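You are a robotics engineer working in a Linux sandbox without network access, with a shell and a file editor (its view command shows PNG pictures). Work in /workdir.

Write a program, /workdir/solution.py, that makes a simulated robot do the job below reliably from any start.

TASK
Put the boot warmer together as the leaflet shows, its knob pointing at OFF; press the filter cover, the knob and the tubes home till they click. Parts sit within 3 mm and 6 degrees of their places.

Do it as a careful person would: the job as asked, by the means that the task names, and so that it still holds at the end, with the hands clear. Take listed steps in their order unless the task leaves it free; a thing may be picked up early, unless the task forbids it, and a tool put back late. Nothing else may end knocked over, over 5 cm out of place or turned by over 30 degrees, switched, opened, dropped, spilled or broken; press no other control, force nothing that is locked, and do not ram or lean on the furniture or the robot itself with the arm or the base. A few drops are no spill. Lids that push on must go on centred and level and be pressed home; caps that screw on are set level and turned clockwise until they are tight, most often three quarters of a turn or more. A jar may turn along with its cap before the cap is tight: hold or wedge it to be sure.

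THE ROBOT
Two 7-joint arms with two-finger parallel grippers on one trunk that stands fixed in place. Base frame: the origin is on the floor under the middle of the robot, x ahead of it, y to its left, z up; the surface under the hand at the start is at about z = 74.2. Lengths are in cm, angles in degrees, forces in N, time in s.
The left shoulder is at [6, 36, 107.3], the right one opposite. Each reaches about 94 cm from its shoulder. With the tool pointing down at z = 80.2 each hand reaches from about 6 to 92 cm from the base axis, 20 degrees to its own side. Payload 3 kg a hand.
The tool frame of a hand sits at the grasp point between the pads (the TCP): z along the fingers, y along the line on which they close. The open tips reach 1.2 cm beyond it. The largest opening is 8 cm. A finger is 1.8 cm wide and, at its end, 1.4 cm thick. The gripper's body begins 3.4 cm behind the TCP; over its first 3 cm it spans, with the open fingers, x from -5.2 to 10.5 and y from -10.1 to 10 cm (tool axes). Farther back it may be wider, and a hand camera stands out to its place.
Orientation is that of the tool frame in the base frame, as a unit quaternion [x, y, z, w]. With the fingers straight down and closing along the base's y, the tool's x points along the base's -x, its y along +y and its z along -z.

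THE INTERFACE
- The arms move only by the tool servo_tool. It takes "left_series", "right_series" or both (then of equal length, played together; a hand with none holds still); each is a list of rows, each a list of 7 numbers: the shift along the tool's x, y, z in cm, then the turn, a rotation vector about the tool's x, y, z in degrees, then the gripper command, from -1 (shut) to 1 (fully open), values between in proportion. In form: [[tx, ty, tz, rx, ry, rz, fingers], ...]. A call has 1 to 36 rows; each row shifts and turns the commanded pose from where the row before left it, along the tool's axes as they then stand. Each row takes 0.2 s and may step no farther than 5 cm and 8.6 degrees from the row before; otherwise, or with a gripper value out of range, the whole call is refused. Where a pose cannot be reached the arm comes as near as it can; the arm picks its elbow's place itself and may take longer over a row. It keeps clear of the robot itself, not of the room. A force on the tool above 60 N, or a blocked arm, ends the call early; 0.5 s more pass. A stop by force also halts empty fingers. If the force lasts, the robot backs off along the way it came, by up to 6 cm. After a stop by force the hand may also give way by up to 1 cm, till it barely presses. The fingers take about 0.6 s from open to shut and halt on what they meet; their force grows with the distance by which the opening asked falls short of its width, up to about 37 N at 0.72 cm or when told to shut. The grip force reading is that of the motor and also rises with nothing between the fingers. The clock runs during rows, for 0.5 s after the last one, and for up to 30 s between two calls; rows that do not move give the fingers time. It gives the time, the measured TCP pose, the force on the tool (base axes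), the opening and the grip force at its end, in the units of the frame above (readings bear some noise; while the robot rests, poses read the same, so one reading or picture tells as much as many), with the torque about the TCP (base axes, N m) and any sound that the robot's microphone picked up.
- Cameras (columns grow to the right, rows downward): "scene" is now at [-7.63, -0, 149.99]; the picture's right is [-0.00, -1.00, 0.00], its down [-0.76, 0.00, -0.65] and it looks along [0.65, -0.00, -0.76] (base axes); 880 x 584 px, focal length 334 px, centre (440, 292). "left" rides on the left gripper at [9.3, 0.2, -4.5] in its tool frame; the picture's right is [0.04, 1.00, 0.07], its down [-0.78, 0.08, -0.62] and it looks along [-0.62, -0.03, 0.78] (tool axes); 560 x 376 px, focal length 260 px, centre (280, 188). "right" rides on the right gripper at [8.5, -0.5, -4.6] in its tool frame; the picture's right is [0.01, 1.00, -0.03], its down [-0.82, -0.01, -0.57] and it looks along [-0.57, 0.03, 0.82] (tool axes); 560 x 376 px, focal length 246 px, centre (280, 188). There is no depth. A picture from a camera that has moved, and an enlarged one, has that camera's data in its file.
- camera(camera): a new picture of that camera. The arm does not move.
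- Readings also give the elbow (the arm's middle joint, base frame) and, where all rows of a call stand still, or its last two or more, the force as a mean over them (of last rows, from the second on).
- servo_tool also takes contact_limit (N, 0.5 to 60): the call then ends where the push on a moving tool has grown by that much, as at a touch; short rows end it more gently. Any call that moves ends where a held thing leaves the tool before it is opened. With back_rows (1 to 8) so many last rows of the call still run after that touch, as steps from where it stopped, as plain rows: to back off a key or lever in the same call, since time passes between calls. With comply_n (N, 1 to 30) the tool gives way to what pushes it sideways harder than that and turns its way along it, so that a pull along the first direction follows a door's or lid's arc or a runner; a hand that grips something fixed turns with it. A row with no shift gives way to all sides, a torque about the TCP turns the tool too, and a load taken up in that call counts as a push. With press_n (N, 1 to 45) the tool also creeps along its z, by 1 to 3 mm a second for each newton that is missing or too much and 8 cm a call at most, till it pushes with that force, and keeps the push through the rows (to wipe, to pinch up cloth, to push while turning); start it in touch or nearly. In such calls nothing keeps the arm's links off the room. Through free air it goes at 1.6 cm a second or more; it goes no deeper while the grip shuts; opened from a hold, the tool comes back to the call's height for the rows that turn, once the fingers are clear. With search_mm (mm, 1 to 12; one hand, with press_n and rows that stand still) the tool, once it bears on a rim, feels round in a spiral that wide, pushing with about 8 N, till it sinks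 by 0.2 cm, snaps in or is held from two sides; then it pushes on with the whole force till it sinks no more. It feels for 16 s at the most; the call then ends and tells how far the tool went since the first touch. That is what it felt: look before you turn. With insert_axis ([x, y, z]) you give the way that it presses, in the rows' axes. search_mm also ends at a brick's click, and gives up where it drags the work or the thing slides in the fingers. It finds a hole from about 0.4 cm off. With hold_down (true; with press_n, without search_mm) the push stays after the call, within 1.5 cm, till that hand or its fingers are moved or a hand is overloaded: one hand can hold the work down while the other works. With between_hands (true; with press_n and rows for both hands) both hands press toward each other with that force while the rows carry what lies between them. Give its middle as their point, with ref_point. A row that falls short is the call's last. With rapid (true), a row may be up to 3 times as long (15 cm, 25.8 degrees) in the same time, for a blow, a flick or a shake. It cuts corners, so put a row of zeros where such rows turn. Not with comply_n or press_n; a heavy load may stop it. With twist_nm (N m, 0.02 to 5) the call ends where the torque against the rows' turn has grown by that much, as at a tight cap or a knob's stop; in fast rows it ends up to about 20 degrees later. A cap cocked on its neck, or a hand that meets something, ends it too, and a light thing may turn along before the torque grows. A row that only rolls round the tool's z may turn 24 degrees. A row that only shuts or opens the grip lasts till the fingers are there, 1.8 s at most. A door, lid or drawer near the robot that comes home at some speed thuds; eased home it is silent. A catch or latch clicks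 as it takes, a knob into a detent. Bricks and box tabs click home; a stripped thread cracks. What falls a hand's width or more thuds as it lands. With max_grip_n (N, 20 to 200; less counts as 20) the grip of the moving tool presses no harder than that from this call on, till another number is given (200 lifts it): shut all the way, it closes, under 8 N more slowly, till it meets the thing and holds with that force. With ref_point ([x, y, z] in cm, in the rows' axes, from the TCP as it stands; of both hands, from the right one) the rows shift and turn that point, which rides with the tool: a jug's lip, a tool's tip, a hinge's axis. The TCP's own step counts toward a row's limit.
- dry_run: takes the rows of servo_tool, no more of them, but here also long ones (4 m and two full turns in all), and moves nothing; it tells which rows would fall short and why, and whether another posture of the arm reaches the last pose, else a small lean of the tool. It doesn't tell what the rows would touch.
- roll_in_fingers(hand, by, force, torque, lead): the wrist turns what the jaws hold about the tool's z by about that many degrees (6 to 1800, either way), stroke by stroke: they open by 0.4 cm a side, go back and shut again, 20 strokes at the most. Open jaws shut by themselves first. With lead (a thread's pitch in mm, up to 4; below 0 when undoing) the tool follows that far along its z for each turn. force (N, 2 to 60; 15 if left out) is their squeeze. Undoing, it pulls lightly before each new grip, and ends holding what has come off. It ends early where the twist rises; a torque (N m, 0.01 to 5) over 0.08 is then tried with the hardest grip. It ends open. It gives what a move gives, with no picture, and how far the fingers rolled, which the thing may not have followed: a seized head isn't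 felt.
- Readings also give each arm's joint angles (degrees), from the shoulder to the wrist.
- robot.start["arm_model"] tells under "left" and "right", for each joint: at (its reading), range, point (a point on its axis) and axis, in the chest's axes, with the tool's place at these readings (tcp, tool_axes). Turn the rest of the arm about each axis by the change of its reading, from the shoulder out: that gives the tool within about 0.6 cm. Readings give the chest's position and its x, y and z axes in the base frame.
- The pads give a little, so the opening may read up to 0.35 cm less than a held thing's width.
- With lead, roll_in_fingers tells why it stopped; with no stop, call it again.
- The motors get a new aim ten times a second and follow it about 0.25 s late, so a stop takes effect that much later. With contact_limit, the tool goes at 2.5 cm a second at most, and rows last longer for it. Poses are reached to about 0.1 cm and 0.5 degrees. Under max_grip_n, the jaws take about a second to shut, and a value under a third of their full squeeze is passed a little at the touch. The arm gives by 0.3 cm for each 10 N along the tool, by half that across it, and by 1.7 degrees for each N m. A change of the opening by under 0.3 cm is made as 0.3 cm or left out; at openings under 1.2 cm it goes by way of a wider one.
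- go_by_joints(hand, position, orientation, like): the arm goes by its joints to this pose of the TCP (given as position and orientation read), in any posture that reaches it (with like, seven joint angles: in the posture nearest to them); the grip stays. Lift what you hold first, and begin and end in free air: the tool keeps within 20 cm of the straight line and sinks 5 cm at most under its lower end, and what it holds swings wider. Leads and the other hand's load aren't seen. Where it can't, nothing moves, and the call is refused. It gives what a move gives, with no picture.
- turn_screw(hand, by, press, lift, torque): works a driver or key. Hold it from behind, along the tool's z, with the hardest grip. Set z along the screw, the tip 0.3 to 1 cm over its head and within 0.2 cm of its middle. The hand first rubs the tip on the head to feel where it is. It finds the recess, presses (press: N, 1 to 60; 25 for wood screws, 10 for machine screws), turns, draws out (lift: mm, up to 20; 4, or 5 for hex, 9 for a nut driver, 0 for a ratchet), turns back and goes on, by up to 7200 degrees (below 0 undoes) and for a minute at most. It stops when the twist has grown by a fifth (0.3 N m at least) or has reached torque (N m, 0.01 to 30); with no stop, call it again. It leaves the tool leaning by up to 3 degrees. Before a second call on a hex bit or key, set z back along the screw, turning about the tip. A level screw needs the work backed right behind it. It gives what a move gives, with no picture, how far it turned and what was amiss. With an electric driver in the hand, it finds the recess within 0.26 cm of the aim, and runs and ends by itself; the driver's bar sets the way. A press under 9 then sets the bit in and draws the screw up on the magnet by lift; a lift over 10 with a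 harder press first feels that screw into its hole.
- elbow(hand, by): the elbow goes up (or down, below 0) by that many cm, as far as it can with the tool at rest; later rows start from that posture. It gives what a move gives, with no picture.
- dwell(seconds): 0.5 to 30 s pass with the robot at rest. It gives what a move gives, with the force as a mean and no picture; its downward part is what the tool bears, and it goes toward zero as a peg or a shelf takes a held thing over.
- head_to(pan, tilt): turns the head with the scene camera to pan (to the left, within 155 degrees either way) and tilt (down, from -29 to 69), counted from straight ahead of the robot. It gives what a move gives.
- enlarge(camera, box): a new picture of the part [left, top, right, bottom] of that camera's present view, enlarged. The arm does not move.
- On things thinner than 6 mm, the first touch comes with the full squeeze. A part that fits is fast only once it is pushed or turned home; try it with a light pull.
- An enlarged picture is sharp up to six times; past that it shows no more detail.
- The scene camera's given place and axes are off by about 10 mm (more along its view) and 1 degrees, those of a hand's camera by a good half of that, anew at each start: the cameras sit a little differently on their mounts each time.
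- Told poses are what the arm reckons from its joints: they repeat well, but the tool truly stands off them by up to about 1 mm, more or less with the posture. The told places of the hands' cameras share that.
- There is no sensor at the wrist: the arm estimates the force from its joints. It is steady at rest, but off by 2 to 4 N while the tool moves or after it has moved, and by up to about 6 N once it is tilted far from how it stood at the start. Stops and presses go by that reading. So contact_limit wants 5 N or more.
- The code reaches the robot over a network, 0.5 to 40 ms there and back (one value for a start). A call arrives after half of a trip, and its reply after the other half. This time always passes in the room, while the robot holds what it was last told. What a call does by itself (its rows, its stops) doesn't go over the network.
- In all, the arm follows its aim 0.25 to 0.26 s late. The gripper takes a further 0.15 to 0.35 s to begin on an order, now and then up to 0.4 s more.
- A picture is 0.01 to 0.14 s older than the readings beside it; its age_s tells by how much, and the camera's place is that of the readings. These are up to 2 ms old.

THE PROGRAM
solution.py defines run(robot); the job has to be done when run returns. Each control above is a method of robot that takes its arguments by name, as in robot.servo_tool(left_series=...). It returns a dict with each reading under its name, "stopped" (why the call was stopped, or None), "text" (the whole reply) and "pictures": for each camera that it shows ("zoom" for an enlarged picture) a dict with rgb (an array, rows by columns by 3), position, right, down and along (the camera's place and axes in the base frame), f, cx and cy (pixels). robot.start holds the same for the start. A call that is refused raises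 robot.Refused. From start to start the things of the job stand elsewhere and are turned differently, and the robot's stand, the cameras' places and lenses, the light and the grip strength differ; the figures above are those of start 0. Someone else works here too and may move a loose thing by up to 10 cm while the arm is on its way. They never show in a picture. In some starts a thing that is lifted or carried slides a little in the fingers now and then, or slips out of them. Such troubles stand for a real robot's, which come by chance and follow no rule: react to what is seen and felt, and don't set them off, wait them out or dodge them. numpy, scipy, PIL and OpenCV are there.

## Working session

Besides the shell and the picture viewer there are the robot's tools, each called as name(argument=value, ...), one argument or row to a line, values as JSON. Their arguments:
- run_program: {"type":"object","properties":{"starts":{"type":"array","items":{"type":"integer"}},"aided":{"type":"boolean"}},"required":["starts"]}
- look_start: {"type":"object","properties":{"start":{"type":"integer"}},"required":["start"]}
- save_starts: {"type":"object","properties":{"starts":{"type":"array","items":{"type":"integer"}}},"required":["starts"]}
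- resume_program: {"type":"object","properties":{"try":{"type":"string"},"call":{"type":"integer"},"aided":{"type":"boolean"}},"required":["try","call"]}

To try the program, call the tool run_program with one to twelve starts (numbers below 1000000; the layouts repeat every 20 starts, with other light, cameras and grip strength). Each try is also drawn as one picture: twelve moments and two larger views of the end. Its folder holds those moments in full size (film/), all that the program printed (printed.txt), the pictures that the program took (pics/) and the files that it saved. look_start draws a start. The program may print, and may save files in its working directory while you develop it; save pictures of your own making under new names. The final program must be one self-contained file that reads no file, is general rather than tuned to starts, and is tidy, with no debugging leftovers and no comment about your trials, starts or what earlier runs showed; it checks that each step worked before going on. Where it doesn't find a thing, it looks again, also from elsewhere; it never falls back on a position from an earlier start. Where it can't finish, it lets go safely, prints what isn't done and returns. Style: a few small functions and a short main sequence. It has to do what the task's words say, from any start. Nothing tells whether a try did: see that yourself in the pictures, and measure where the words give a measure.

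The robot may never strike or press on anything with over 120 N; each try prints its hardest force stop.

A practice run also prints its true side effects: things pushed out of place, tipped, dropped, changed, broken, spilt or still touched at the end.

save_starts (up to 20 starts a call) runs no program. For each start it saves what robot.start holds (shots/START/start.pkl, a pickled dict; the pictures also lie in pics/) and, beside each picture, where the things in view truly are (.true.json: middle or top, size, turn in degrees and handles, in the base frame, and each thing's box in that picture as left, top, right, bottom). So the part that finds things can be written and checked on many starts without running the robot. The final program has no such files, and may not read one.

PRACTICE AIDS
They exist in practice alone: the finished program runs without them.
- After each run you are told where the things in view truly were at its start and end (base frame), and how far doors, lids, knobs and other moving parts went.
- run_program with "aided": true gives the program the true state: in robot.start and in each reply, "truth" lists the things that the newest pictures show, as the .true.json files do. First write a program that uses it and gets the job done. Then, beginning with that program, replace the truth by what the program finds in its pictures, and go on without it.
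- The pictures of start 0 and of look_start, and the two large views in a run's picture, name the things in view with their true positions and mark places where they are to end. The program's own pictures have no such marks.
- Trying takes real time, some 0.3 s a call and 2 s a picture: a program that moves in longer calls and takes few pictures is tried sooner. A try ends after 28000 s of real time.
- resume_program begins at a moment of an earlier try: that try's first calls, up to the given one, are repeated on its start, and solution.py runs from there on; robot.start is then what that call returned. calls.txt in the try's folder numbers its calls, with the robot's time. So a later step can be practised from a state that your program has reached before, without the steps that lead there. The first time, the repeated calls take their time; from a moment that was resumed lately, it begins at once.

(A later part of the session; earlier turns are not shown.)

View /tmp/v.png

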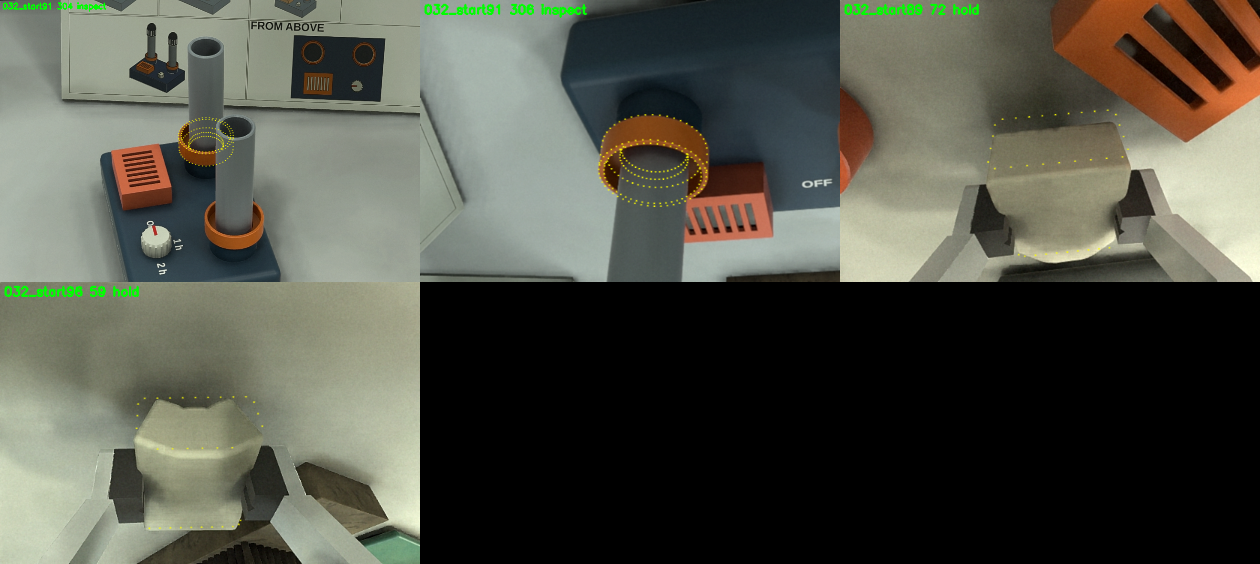

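```bash
cd /workdir && wc -l src/*.py && cat src/a_geom.py src/b_shapes.py src/c_kit.py
```

```text
   92 src/a_geom.py
   96 src/b_shapes.py
   93 src/c_kit.py
  160 src/d_view.py
  202 src/e_find.py
   92 src/f_kin.py
  146 src/g_robot.py
  170 src/h_bench.py
  182 src/i_plan.py
  229 src/j_survey.py
  266 src/k_act.py
  116 src/l_way.py
   57 src/m_main.py
 1901 total
"""Assemble the boot warmer: felt, cover, knob (at OFF), tubes, drip cups, nozzles.

Things are found by matching the edges and colours of simple shape models to the pictures. The
cameras are calibrated on the base, moves are checked against a model of the arms and of what stands
on the table, and every part is measured in the hand before it goes in and in its seat afterwards.
Lengths are in cm, angles in degrees, poses are 4 x 4 matrices in the robot's base frame.
"""
import copy
import itertools
import re
from collections import namedtuple

import cv2
import numpy as np
from scipy.spatial.transform import Rotation

HANDS = ("left", "right")
UP = np.array([0.0, 0.0, 1.0])


# ---------------------------------------------------------------- poses

def shift(x=0.0, y=0.0, z=0.0):
    pose = np.eye(4)
    pose[:3, 3] = x, y, z
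    return pose


def turn(x=0.0, y=0.0, z=0.0):
    """The turn by this rotation vector."""
    pose = np.eye(4)
    pose[:3, :3] = cv2.Rodrigues(np.radians([x, y, z]))[0]
    return pose


def inverse(pose):
    return np.linalg.inv(pose)


def apply(pose, points):
    return np.asarray(points) @ pose[:3, :3].T + pose[:3, 3]


def place_of(pose):
    return pose[:3, 3]


def yaw_of(pose):
    return np.degrees(np.arctan2(pose[1, 0], pose[0, 0]))


def tilt_of(pose):
    return np.degrees(np.arccos(np.clip(pose[2, 2], -1, 1)))


def turn_between(a, b):
    """The rotation vector, in a's axes, that takes a to b."""
    return Rotation.from_matrix(a[:3, :3].T @ b[:3, :3]).as_rotvec(degrees=True)


def norm(vectors):
    return np.linalg.norm(vectors, axis=-1)


def unit(vectors):
    return vectors / np.maximum(norm(vectors), 1e-9)[..., None]


def distance(a, b):
    return norm(place_of(a) - place_of(b))


def wrap(angle, period=360):
    return (angle + period / 2) % period - period / 2


def raised(pose, height):
    return shift(z=height) @ pose


def pointing_down(yaw, pitch=0):
    """An attitude of the tool. At yaw 0 its camera is on the robot's side; a pitch above 0 lifts the camera."""
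    return turn(z=yaw) @ turn(y=180 + pitch)


def nudged(pose, change):
    """The pose shifted by change[:3] and turned about its own origin by change[3:6], in base axes."""
    moved = turn(*change[3:6]) @ pose
    moved[:3, 3] = place_of(pose) + change[:3]
    return moved


# ---------------------------------------------------------------- shapes

def subdivided(points, scale=1.0, step=0.5):
    """The polyline with extra points, so that no piece is longer than step."""
    points = np.array(points, float)
    pieces = [np.linspace(a, b, int(norm((b - a) * scale) / step) + 1, endpoint=False)
              for a, b in zip(points, points[1:])]
    return np.vstack(pieces + [points[-1]])


class Solid:
    """A profile of (offset, height) points swept round an axis, or round a rectangle of half sizes `half`."""

    CELL = 0.025

    def __init__(self, profile, half=(0, 0), at=(0, 0)):
        self.profile, self.half, self.at = np.array(profile, float), np.array(half, float), np.array(at, float)
        cells = self.cells(self.profile[:, 0], self.profile[:, 1])
        section = np.zeros(cells.max(axis=0)[::-1] + 3, np.uint8)
        self.section = cv2.erode(cv2.fillPoly(section, [cells], 1), np.ones((5, 5))) > 0

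    def cells(self, offset, height):
        return np.stack([(offset + self.half.min()) / self.CELL, height / self.CELL + 2], -1).astype(np.int32)

    def contains(self, points):
        x, y = np.abs(points[..., 0] - self.at[0]), np.abs(points[..., 1] - self.at[1])
        offset = np.maximum(x - self.half[0], y - self.half[1]) if self.half.any() else np.hypot(x, y)
        cells = np.clip(self.cells(offset, points[..., 2]), 0, np.array(self.section.shape[::-1]) - 1)
        return self.section[cells[..., 1], cells[..., 0]]

    def edges(self):
        """For each edge of the mesh: its middle, its run and the normals of the faces beside it."""
        if self.half.any():
            corners = [(1, -1), (1, 1), (-1, 1), (-1, -1), (1, -1)]
            ring = subdivided(corners, self.half, 0.35)[:-1]
        else:
            angles = np.radians(np.arange(0, 360, 7.5))
            ring = np.c_[np.cos(angles), np.sin(angles)]
        profile = subdivided(self.profile)
        flat = self.at + ring[:, None] * (self.half + profile[:, :1])
        here = np.dstack([flat, np.broadcast_to(profile[:, 1], flat.shape[:2])])
        beside = np.roll(here, -1, axis=0)
        normals = unit(np.cross(beside[:, 1:] - here[:, :-1], here[:, 1:] - beside[:, :-1]))
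        level = [(here + beside)[:, 1:-1] / 2, (beside - here)[:, 1:-1], normals[:, :-1], normals[:, 1:]]
        rising = [(here[:, 1:] + here[:, :-1]) / 2, np.diff(here, axis=1), normals, np.roll(normals, 1, axis=0)]
        return np.concatenate([np.stack(group, 2).reshape(-1, 4, 3) for group in (level, rising)])


def block(half, height):
    return Solid([(-min(half), 0), (0, 0), (0, height), (-min(half), height)], half)


def stripe(half, at, height):
    return Solid([(0, height - 0.01), (0, height), (-min(half), height)], half, at)


class Shape:
    """A thing made of solids. Its origin is its middle, and `scale` turns the solids' lengths into cm."""

    def __init__(self, solids, scale):
        self.bodies = [solid for solid in solids if solid.section.any()]
        self.round = not solids[0].half.any()
        edges = np.concatenate([solid.edges() for solid in solids])
        self.size = np.ptp(edges[:, 0], axis=0) * scale
        self.scale, self.middle = scale, UP * self.size / 2
        edges[:, :2] *= scale
        edges[:, 0] -= self.middle
        bend = np.sum(edges[:, 2] * edges[:, 3], axis=1)
        real = (bend < 0.9999) & (norm(edges[:, 1]) > 0.02)
        self.edges, self.sharp = edges[real], bend[real] < 0.75
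        cloud = np.random.default_rng(0).uniform(-0.5, 0.5, (1000, 3)) * self.size
        self.inner_points = cloud[self.contains(cloud)][:40]
        self.corners = self.edges[:, 0]

    def contains(self, points):
        return np.any([solid.contains((points + self.middle) / self.scale) for solid in self.bodies], axis=0)

    def end(self, side):
        """The shape with only the edges of its last quarter along x, on this side."""
        end, keep = copy.copy(self), self.edges[:, 0, 0] * np.sign(side) > self.size[0] / 4
        end.edges, end.sharp = self.edges[keep], self.sharp[keep]
        return end

    def hides(self, points, eye, depth):
        """Which points have the shape between them and the eye, within `depth` of them."""
        steps = np.geomspace(0.6, depth, 36) - 0.5
        return self.contains(points[:, None] + unit(eye - points)[:, None] * steps[:, None]).any(axis=1)

    def outline(self, eye):
        """Middles and runs of the creases and silhouette edges that show from the eye."""
        front = np.einsum("nkd,nd->nk", self.edges[:, 2:], eye - self.edges[:, 0]) > 0
        edges = self.edges[np.where(self.sharp, front.any(axis=1), front[:, 0] != front[:, 1])]
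        edges = edges[~self.hides(edges[:, 0], eye, norm(self.size))]
        return edges[:, 0], edges[:, 1]


# ---------------------------------------------------------------- the kit

DECK, FRAME_TOP, SOCKET_TOP, TUBE_LENGTH = 4.5, 5.17, 6.4, 13.0
FRAME, SPINDLE, SOCKETS = (-3.92, -3.29), (4.33, -3.44), [(-5.375, 3.135), (5.375, 3.135)]
USUAL_SCALE, ROUGH_TABLE_HEIGHT = 1.15, 74.2


def arc(centre, radii, start, stop, points=5):
    angles = np.radians(np.linspace(start, stop, points))
    return list(np.add(centre, np.c_[np.cos(angles), np.sin(angles)] * radii))


def rings(*corners):
    """A closed profile through these corners."""
    start = np.mean([corners[0], corners[-1]], axis=0)
    return [start, *corners, start]


SOLIDS = {
    "base": [
        Solid([(-6.5, 0), *arc((-0.78, 0.8), 0.78, -90, 0), *arc((-0.74, DECK - 0.74), 0.74, 0, 90), (-6.5, DECK)],
              half=(9.5, 6.5)),
        *[Solid(rings((2.08, DECK), (2.08, 6.32), (2, SOCKET_TOP), (1.72, SOCKET_TOP), (1.58, 6.26), (1.58, DECK)),
                at=socket) for socket in SOCKETS],
        Solid(rings((0, DECK), (0, FRAME_TOP), (-0.21, FRAME_TOP), (-0.21, DECK)), half=(2.66, 1.87), at=FRAME),
        *[stripe((0.155, 1.25), np.add(FRAME, (0.482 * k, 0)), DECK + 0.02) for k in range(-4, 5)],
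        Solid([(0.25, DECK), (0.25, 5.3), (0, 5.37)], at=SPINDLE)],
    "felt": [block((2.35, 1.57), 1.55)],
    "cover": [Solid([(-2.245, 1.63), (-0.31, 1.63), (-0.31, 0), (0, 0), (0, 1.96), (-2.245, 1.96)], half=(3.03, 2.245)),
              *[stripe((0.168, 1.31), (0.69 * k, 0), 1.97) for k in range(-3, 4)]],
    "knob": [Solid([(0, 0), (1.26, 0), (1.26, 1.3), (1.13, 1.5), (0, 1.5)]), stripe((0.565, 0.14), (-0.565, 0), 1.53)],
    "tube": [Solid(rings((1.558, 0), (1.558, TUBE_LENGTH), (1.3, TUBE_LENGTH), (1.3, 0)))],
    "cup": [Solid(rings((2.51, 0), (2.51, 1.46), (2.27, 1.46), (2.27, 0.47), (1.61, 0.47), (1.61, 0)))],
    "nozzle": [Solid([(0, 0), (1.08, 0), (1.21, 0.12), (1.22, 1.3), (1.89, 1.3), (1.89, 4.25), (1.64, 5.33),
                      (1.0, 6.08), (0, 6.3)])],
}

# Ranges of lightness and of warmth (red over blue), as logarithms of their ratio to the table's.
COLOURS = {
    "base": ((-1.5, -0.1), (-0.9, -0.2)), "felt": ((-0.45, 1.0), (-0.12, 0.15)), "cover": ((-1.3, 0.5), (0.4, 3.0)),
    "knob": ((-0.45, 1.0), (-0.15, 0.2)), "tube": ((-0.7, 0.6), (-0.3, 0.07)), "cup": ((-1.3, 0.5), (0.4, 3.0)),
    "nozzle": ((-2.2, -0.4), (-0.25, 0.1)),
}

# How a part usually rests, and how else it may: its turn, and the yaw after which it looks the same.
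RESTS = {"base": [(turn(), 360)], "felt": [(turn(), 180)], "cover": [(turn(), 180)], "knob": [(turn(), 0)],
         "tube": [(turn(x=90), 180), (turn(), 0)], "cup": [(turn(), 0)], "nozzle": [(turn(), 0)]}
ODD_RESTS = {"felt": [(turn(x=90), 180), (turn(y=90), 180)],
             "cover": [(turn(x=90), 360), (turn(y=90), 360), (turn(x=180), 180)],
             "knob": [(turn(x=90), 360), (turn(x=180), 0)], "tube": [],
             "cup": [(turn(x=90), 360), (turn(x=180), 0)], "nozzle": [(turn(x=90), 360)]}

# The leaflet's steps. `spot` and `floor` tell where on the base the part's underside ends up,
# `rim` is the height at which it meets the seat's edge if it comes down off centre.
Seat = namedtuple("Seat", "name spot floor rim")
TUBE_TOP = DECK + TUBE_LENGTH
SEATS = [Seat("felt", FRAME, DECK, FRAME_TOP), Seat("cover", FRAME, DECK, FRAME_TOP), Seat("knob", SPINDLE, DECK, 5.36),
         *[Seat("tube", socket, DECK, SOCKET_TOP) for socket in SOCKETS],
         *[Seat("cup", socket, SOCKET_TOP, TUBE_TOP) for socket in SOCKETS],
         *[Seat("nozzle", socket, TUBE_TOP - 1.3, TUBE_TOP) for socket in SOCKETS]]
# The parts that click home, each with the opening at which the fingertips bear on its top.
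CLICKING = {"cover": 2.4, "knob": 1.3, "tube": 2.0}


class Kind(Shape):
    """One sort of part of the kit."""

    def __init__(self, name, scale):
        super().__init__(SOLIDS[name], scale)
        self.name = name

    def half_extent(self, direction):
        """How far the part reaches from its middle in this direction of its own axes."""
        x, y, z = np.abs(direction) * self.size / 2
        return (np.hypot(x, y) if self.round else x + y) + z

    def clearest(self, view):
        """The view in which the part stands out best from the table."""
        return view.vivid() if self.name == "tube" else view

    def resting(self, attitude, spot):
        """The pose in which the part, turned like this, rests on this point of the table."""
        pose = attitude.copy()
        pose[:3, 3] = spot + UP * self.half_extent(attitude[2, :3])
        return pose

    def symmetries(self):
        """The turns after which the part fits its seat just as well."""
        step = {"felt": 180, "cover": 180, "knob": 360}.get(self.name, 15)
        flips = (0, 180) if self.name in ("felt", "tube") else (0,)
        return np.array([turn(z=yaw) @ turn(x=flip) for yaw in range(0, 360, step) for flip in flips])
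```

```bash
cd /workdir && cat src/d_view.py src/e_find.py
```

```text
# ---------------------------------------------------------------- pictures

def camera_pose(picture):
    pose = shift(*picture["position"])
    pose[:3, :3] = Rotation.from_matrix(np.c_[picture["right"], picture["down"], picture["along"]]).as_matrix()
    return pose


def blurred(layer, width):
    return cv2.GaussianBlur(layer, (0, 0), width)


def edge_energy(tones):
    """Per pixel: the squared gradient as a vector of doubled angle, and its length."""
    dx, dy = (cv2.Sobel(tones, -1, *order, scale=1 / 8) for order in ((1, 0), (0, 1)))
    return np.dstack([(dx * dx - dy * dy).sum(axis=2), (2 * dx * dy).sum(axis=2), (dx * dx + dy * dy).sum(axis=2)])


def crisp_edges(rgb):
    """The layer of edge normals as doubled angles: of length 1 on a sharp edge, 0 on soft shadows and plain faces."""
    fine, coarse = (edge_energy(blurred(np.log(rgb + np.float32(40)), width)) for width in (1, 3))
    excess = np.maximum(np.sqrt(fine[..., 2:]) - np.sqrt(coarse[..., 2:]), 0) ** 2
    return unit(fine[..., :2]) * excess / (excess + 0.015 ** 2)


def doubled(normals):
    x, y = normals[..., 0], normals[..., 1]
    return np.stack([x * x - y * y, 2 * x * y], -1)


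class View:
    """A picture with its camera, whose told pose is put right by `correction`."""

    def __init__(self, picture, correction=np.eye(4), table_tone=0):
        self.pose = camera_pose(picture) @ correction
        self.focal = picture["f"]
        self.centre = np.array([picture["cx"], picture["cy"]]) - 0.5
        self.size = np.array(picture["rgb"].shape[1::-1])
        self.colours = blurred(picture["rgb"].astype(np.float32), 0.9) + 15
        self.tones = np.log(self.colours) - np.float32(table_tone)
        self.lightness, self.warmth = self.tones.mean(axis=2), self.tones[..., 0] - self.tones[..., 2]
        self.crisp = crisp_edges(picture["rgb"])
        self.open = np.pad(np.ones(self.size[::-1] - 6, np.float32), 3)

    def at(self, pose):
        view = copy.copy(self)
        view.pose = pose
        return view

    def vivid(self):
        """The view with its hues much stronger: a grey tube differs from the table in little else."""
        view = copy.copy(self)
        boost = blurred(self.warmth, 0.7).clip(-0.4, 0.4)[..., None] * np.float32([4, 0, -4])
        view.tones, view.colours = self.tones + boost, self.colours * np.exp(boost)
        view.crisp = crisp_edges(view.colours)
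        return view

    def depth(self, points):
        return np.maximum((points - place_of(self.pose)) @ self.pose[:3, 2], 0.1)

    def project(self, points):
        across = (points - place_of(self.pose)) @ self.pose[:3, :2]
        return self.centre + self.focal * across / self.depth(points)[..., None]

    def shows(self, points):
        return self.sample(self.project(points), self.open) > 0.5

    def sample(self, pixels, layer):
        if not pixels.size:
            return np.zeros(pixels.shape[:-1] + layer.shape[2:])
        grid = pixels.reshape(len(pixels), -1, 2).astype(np.float32)
        values = cv2.remap(layer, grid, None, cv2.INTER_LINEAR, borderMode=cv2.BORDER_REPLICATE)
        return values.reshape(pixels.shape[:-1] + layer.shape[2:])

    def tone_at(self, points):
        """The usual logarithmic colour at those of these points that show."""
        return np.median(self.sample(self.project(points[self.shows(points)]), np.log(self.colours)), axis=0)

    def past(self, bodies):
        """The view without what these convex bodies, each given by its corners, cover."""
        view = copy.copy(self)
        view.open = self.open.copy()
        for corners in bodies:
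            if self.depth(corners).max() > 1:
                hull = cv2.convexHull(np.clip(self.project(corners), -3e4, 3e4).astype(np.int32))
                cv2.polylines(cv2.fillConvexPoly(view.open, hull, 0), [hull], True, 0, 5)
        return view

    def coloured(self, lightness, warmth):
        """The layer that is 1 where lightness and warmth lie in these ranges."""
        return (cv2.inRange(self.lightness, *lightness) & cv2.inRange(self.warmth, *warmth) > 0).astype(np.float32)

    def grain(self, blur):
        """A layer like that of the crisp edges, but smeared out by so many pixels."""
        energy = blurred(edge_energy(blurred(self.tones, blur / 2)), blur) * blur ** 2
        return energy[..., :2] * self.open[..., None] / (energy[..., 2:] + 0.05 ** 2)


def sized(pose, scale):
    return pose @ np.diag([scale, scale, scale, 1.0])


def visible_edges(shape, pose, view):
    """The shape's edge points that the view shows, with their normals and lengths in the picture."""
    points, runs = shape.outline(apply(inverse(pose), place_of(view.pose)))
    along = view.project(apply(pose, points + runs / 2)) - view.project(apply(pose, points - runs / 2))
    keep = view.shows(apply(pose, points))
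    return points[keep], unit(along[keep, ::-1] * [1, -1]), norm(along[keep])


def match_edges(shape, pose, view, reach):
    """Pair the shape's edge points with the picture's edges within `reach` cm of them."""
    points, normals, lengths = visible_edges(shape, pose, view)
    if not len(points):
        return points, normals, normals, lengths
    pixels = view.project(apply(pose, points))
    per_cm = view.focal / view.depth(apply(pose, points))
    steps = np.linspace(-1, 1, 25)
    spans = np.maximum(reach * per_cm, 2.5)[:, None] * normals
    sideways = normals[:, ::-1] * [1, -1] * np.clip(lengths / 3, 1, 3)[:, None]
    grid = (pixels[:, None, None] + steps[:, None, None] * spans[:, None, None]
            + np.array([[-1], [0], [1]]) * sideways[:, None, None])
    gap = (normals * np.maximum(norm(spans) / 12, 1)[:, None])[:, None, None]
    outer, inner = (view.sample(grid + way, view.colours).mean(axis=2) for way in (gap, -gap))
    rise, contrast = norm(outer - inner), norm(np.log(outer / inner))[:, 1:-1]
    before, middle, after = rise[:, :-2], rise[:, 1:-1], rise[:, 2:]
    merit = ((middle >= before) & (middle > after)) * contrast / (contrast + 0.15) * np.exp(-1.5 * steps[1:-1] ** 2)
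    best = np.arange(len(points)), merit.argmax(axis=1)
    vertex = (before - after)[best] / np.minimum(2 * (before + after - 2 * middle)[best], -1e-6)
    found = pixels + (steps[1:-1][best[1]] + np.clip(vertex, -1, 1) / 12)[:, None] * spans
    trust = (merit[best] > 0) * np.clip((contrast[best] - 0.02) / 0.1, 0, 1) * lengths / per_cm
    return points, found, normals / per_cm[:, None], trust


def improved(x, model, matches, spread, tolerance):
    """The model's parameters after one robust step toward these matches."""
    def misses(x):
        return np.concatenate([np.sum((view.project(apply(pose, points)) - found) * normals, axis=1)
                               for (_, pose, view), (points, found, normals, _) in zip(model(x), matches)])

    free = np.flatnonzero(spread)
    changes, trust, miss = np.diag(spread)[free], np.concatenate([match[3] for match in matches]), misses(x)
    slopes = np.stack([(misses(x + 1e-3 * change) - miss) / 1e-3 for change in changes], 1)
    step = np.zeros(len(free))
    for _ in range(5):
        weights = trust / (tolerance ** 2 + (miss + slopes @ step) ** 2)
        step = -np.linalg.solve(slopes.T * weights @ slopes + np.eye(len(free)),
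                                slopes.T @ (weights * miss) + x[free] / np.take(spread, free))
    return x + step @ changes


def fit_edges(model, spread, reaches):
    """The parameters, expected within `spread` of zero, for which the (shape, pose, view) triples
    that model(parameters) lists lie best on the pictures' edges."""
    x = np.zeros(len(spread))
    for reach in reaches:
        x = improved(x, model, [match_edges(*triple, reach) for triple in model(x)], spread, 0.3 * reach)
    return x


# ---------------------------------------------------------------- finding things

ON_TABLE, ADRIFT, FROM_AFAR = (1, 1, 0, 0, 0, 10), (1, 1, 1, 3, 3, 5), (0, 1, 1, 3, 3, 5)
SURE, LIKELY = 0.5, 0.35
ENOUGH = {"felt": 0.6, "cover": 0.6, "knob": 0.62, "tube": 0.5, "cup": 0.7, "nozzle": 0.65}


def square(centre, radius, step):
    """A level grid of points about the centre."""
    count = max(1, round(2 * radius / step))
    line = (np.arange(count) - (count - 1) / 2) * step
    return centre + np.stack(np.meshgrid(line, line, 0, indexing="ij"), -1).reshape(-1, 3)


def refined(kind, pose, view, spread=ON_TABLE, reaches=(0.7, 0.5, 0.3, 0.2, 0.1)):
    """The pose near this one in which the part's edges lie best on the picture's."""
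    return nudged(pose, fit_edges(lambda x: [(kind, nudged(pose, x), view)], spread, reaches))


def aimed(knob, pose, view):
    """The knob's pose turned so that its pointer lies on the red mark, and whether there is such a mark."""
    angles = np.radians(np.arange(0, 360, 2))
    rays = -np.c_[np.cos(angles), np.sin(angles), 0 * angles][:, None] * np.linspace(0.4, 1, 6)[:, None] * knob.scale
    red = view.sample(view.project(apply(pose, rays + knob.middle)), view.warmth).mean(axis=1)
    red -= np.median(red)
    mark = np.maximum(red - red.max() / 2, 0) @ np.exp(1j * angles)
    return pose @ turn(z=np.angle(mark, deg=True)), red.max() > 0.08


def share_shown(kind, pose, view):
    return view.shows(apply(pose, kind.inner_points)).mean()


def edge_support(shape, pose, view):
    """From 0 to 1: how much of the shape's visible edges the picture bears out."""
    points, normals, lengths = visible_edges(shape, pose, view)
    if len(points) < 8:
        return 0.0
    pixels = view.project(apply(pose, points))
    slack = max(0.7, 0.05 * view.focal / view.depth(place_of(pose)))
    met = view.sample(pixels[:, None] + np.linspace(-slack, slack, 5)[:, None] * normals[:, None], view.crisp)
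    return np.average(np.einsum("nkd,nd->nk", met, doubled(normals)).max(axis=1).clip(0), weights=lengths)


def support(kind, pose, view):
    """From 0 to 1: how well edges and colours bear out that the part is there, as far as the view shows it."""
    inner = apply(pose, kind.inner_points)
    inner = inner[view.shows(inner)]
    if len(inner) < 5:
        return 0.0
    colour = view.sample(view.project(inner), view.coloured(*COLOURS[kind.name])).mean()
    return edge_support(kind, pose, view) * np.interp(colour, (0.6, 0.95) if kind.name == "felt" else (0, 0.7), (0, 1))


def share_bluer(kind, pose, view):
    """The share of the part's edges along which it is bluer than what shows beside it."""
    points, normals, lengths = visible_edges(kind, pose, view)
    pixels, gap = view.project(apply(pose, points)), 0.6 * normals * view.focal / view.depth(place_of(pose))
    own = np.median(view.sample(view.project(apply(pose, kind.inner_points)), view.warmth))
    beside = np.maximum(view.sample(pixels + gap, view.warmth), view.sample(pixels - gap, view.warmth))
    return lengths @ (beside > own + 0.015) / max(lengths.sum(), 1)


def settled(kind, pose, view, spread=ON_TABLE):
    """The support for the part near this pose, and its refined pose."""
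    pose, doubt = refined(kind, pose, view, spread), 1.0
    if kind.name == "knob":
        pose = refined(kind, aimed(kind, pose, view)[0], view, spread, (0.3, 0.2, 0.1))
        pose, marked = aimed(kind, pose, view)
        doubt = 1.0 if marked or apply(inverse(pose), place_of(view.pose))[2] < 0 else 0.5
    return doubt * support(kind, pose, view), pose


def guesses(kind, rests, view, centre, radius, bodies=(), step=0.45):
    """Rough scores and poses of the part within a level square about the centre, outside these bodies."""
    depth = norm(centre - place_of(view.pose))
    grain = view.grain(max(1.2, 0.38 * step * view.focal / depth))
    colour = view.coloured(*COLOURS[kind.name]) * view.open
    width = int(kind.size[1] * 1.4 * view.focal / depth) + 1
    promise = np.minimum(cv2.blur(colour, (width, width)) / 0.12, cv2.blur(norm(grain), (width, width)) / 0.06)
    tile = 2 * radius / np.ceil(2 * radius / (0.22 * depth))
    for middle, (rest, period) in itertools.product(square(centre, radius, tile), rests):
        offsets = square(np.zeros(3), tile / 2, step)
        spots = place_of(kind.resting(rest, middle)) + offsets
        offsets = offsets[(view.sample(view.project(spots), promise) > 1) & view.shows(spots) & (least_gaps(bodies, spots) > 0.5)]
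        for yaw in np.arange(0, max(period, 1), 200 * step / kind.size.max()) if len(offsets) else []:
            pose = kind.resting(turn(z=yaw) @ rest, middle)
            score = shifted_scores(kind, pose, offsets, view, grain, colour)
            for best in np.argsort(-score)[:12]:
                yield score[best], shift(*offsets[best]) @ pose


def shifted_scores(kind, pose, offsets, view, grain, colour):
    points, runs = kind.outline(apply(inverse(pose), place_of(view.pose)))
    along = view.project(apply(pose, points + runs / 2)) - view.project(apply(pose, points - runs / 2))
    lengths = np.cumsum(norm(along))
    chosen = np.searchsorted(lengths, np.linspace(0, lengths[-1], 56, endpoint=False))
    met = view.sample(view.project(apply(pose, points[chosen]) + offsets[:, None]), grain)
    inner = view.sample(view.project(apply(pose, kind.inner_points[:12]) + offsets[:, None]), colour)
    return -np.einsum("nkd,kd->n", met, doubled(unit(along[chosen]))) / 56 * np.minimum(inner.mean(axis=1) / 0.7, 1)


def likeliest(kind, scored_poses, count):
    """The best poses, leaving out those that only repeat a better one."""
    chosen = []
    for _, pose in sorted(scored_poses, key=lambda guess: -guess[0]):
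        if all(distance(pose, other) > kind.size[1] / 2 or pose[2, :3] @ other[2, :3] < 0.9 for other in chosen):
            chosen.append(pose)
            if len(chosen) == count:
                break
    return chosen


def best_of(scored):
    return max(scored, key=lambda entry: entry[0], default=(0, None))


def find_base(view, centre, radius, scales):
    """The support, pose and scale of the base about this point of the table."""
    found = [(0, None, None)]
    for kind in (Kind("base", scale) for scale in scales):
        for pose in likeliest(kind, guesses(kind, RESTS["base"], view, centre, radius, step=0.9), 1):
            for start in (pose, pose @ turn(z=180)):
                x = fit_edges(lambda x: [(kind, sized(nudged(start, x), 1 + x[6]), view)],
                              (*ON_TABLE, np.std(scales)), (1.2, 0.8, 0.5, 0.3, 0.2))
                found.append((support(kind, sized(nudged(start, x), 1 + x[6]), view), nudged(start, x),
                              kind.scale * (1 + x[6])))
    return best_of(found)


def followed(things, view, radius, yaws=(0,)):
    """The level motion, within this radius and by one of these yaws, after which the things lie best on the view."""
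    offsets, pivot = square(np.zeros(3), radius, 0.3), shift(*place_of(things[0].pose))
    grain = view.grain(max(1.2, 0.2 * view.focal / view.depth(place_of(pivot))))
    colours = {thing.kind: view.coloured(*COLOURS[thing.kind.name]) for thing in things}
    found = []
    for motion in (pivot @ turn(z=yaw) @ inverse(pivot) for yaw in yaws):
        scores = sum(shifted_scores(thing.kind, motion @ thing.pose, offsets, view, grain, colours[thing.kind])
                     * thing.kind.size.max() for thing in things)
        found.append((scores.max(), shift(*offsets[scores.argmax()]) @ motion))
    return best_of(found)[1]


def calibration(base, pose, views, middle_height=None):
    """From (camera, view) pairs that show the base: the least support, its pose and scale, the cameras' corrections."""
    cameras = sorted({camera for camera, _ in views})

    def corrections(x):
        return {camera: shift(*c[:3]) @ turn(*c[3:]) for camera, c in zip(cameras, x[7:].reshape(-1, 6))}

    def model(x):
        return [(base, sized(nudged(pose, x), 1 + x[6]), view.at(view.pose @ corrections(x)[camera]))
                for camera, view in views]

    spread = np.r_[2, 2, 1 if middle_height is None else 0, 0, 0, 3, 0.03,
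                   np.repeat([1.0 if camera == "scene" else 0.5 for camera in cameras], 6)]
    x = np.zeros(len(spread))
    x[2] = 0 if middle_height is None else middle_height - pose[2, 3]
    for radius in (6, 2, 0.5):
        matches = [match_edges(base, refined(base, followed([Thing(base, there)], view, radius) @ there, view, ADRIFT), view, 0.1)
                   for _, there, view in model(x)]
        for tolerance in (1, 0.3, 0.1):
            x = improved(x, model, matches, spread, tolerance)
    return min(support(*triple) for triple in model(x)), nudged(pose, x), base.scale * (1 + x[6]), corrections(x)


def foot_line(view, beyond):
    """The ends of the nearest long edge of paper that runs across the table beyond this point, or None."""
    across, ahead = np.meshgrid(np.arange(-60, 90.0), np.arange(7, 55, 0.2))
    paper = cv2.dilate(view.coloured((-0.2, 1.5), (-0.2, 0.3)), np.ones((12, 1)), anchor=(0, 11))
    edges = view.crisp * np.roll(paper, 4, axis=0)[..., None]
    found = []
    for yaw in np.arange(-20, 20, 0.5):
        points = apply(shift(*beyond) @ turn(z=yaw), np.dstack([ahead, across, 0 * ahead]))
        pixels = view.project(points)
        met = -np.sum(view.sample(pixels, edges) * doubled(unit(pixels[:, 1:2] - pixels[:, :1])), axis=2)
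        total = np.cumsum(np.where(view.shows(points), np.maximum(met, 0) - 0.5, 0.001), axis=1)
        gain = total - np.minimum.accumulate(total, axis=1)
        for row in np.flatnonzero(gain.max(axis=1) > 9):
            last = gain[row].argmax()
            ends = points[row, [total[row, :last].argmin(), last]]
            found.append((gain[row, last] - ends[:, 0].mean(), ends))
    return best_of(found)[1]


def clutter_discs(view, centre):
    """Middles and radii of discs that cover the rough things on the table about the centre."""
    count, step = 220, 0.5
    points = square(centre, count * step / 2, step).reshape(count, count, 3)
    pixels = view.project(points)
    energy = blurred(edge_energy(view.colours), 1.5)
    roughness = cv2.medianBlur((4 * np.sqrt(np.abs(energy[..., 2] - norm(energy[..., :2])))).astype(np.uint8), 15)
    rough = np.float32(roughness > 2.5 * np.median(roughness) + 2)
    foreign = view.shows(points) & (view.sample(pixels, view.coloured((-0.3, 0.6), (-0.2, 0.2))) < 0.5)
    radii = cv2.distanceTransform(cv2.medianBlur(foreign.astype(np.uint8), 5), cv2.DIST_L2, 5) * step
    radii = np.minimum(radii, 9) * view.sample(pixels, rough).round()
    while radii.max() > 1.8:
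        middle, radius = points.reshape(-1, 3)[radii.argmax()], radii.max()
        radii[norm(points - middle) < 0.8 * radius] = 0
        yield middle, radius
```

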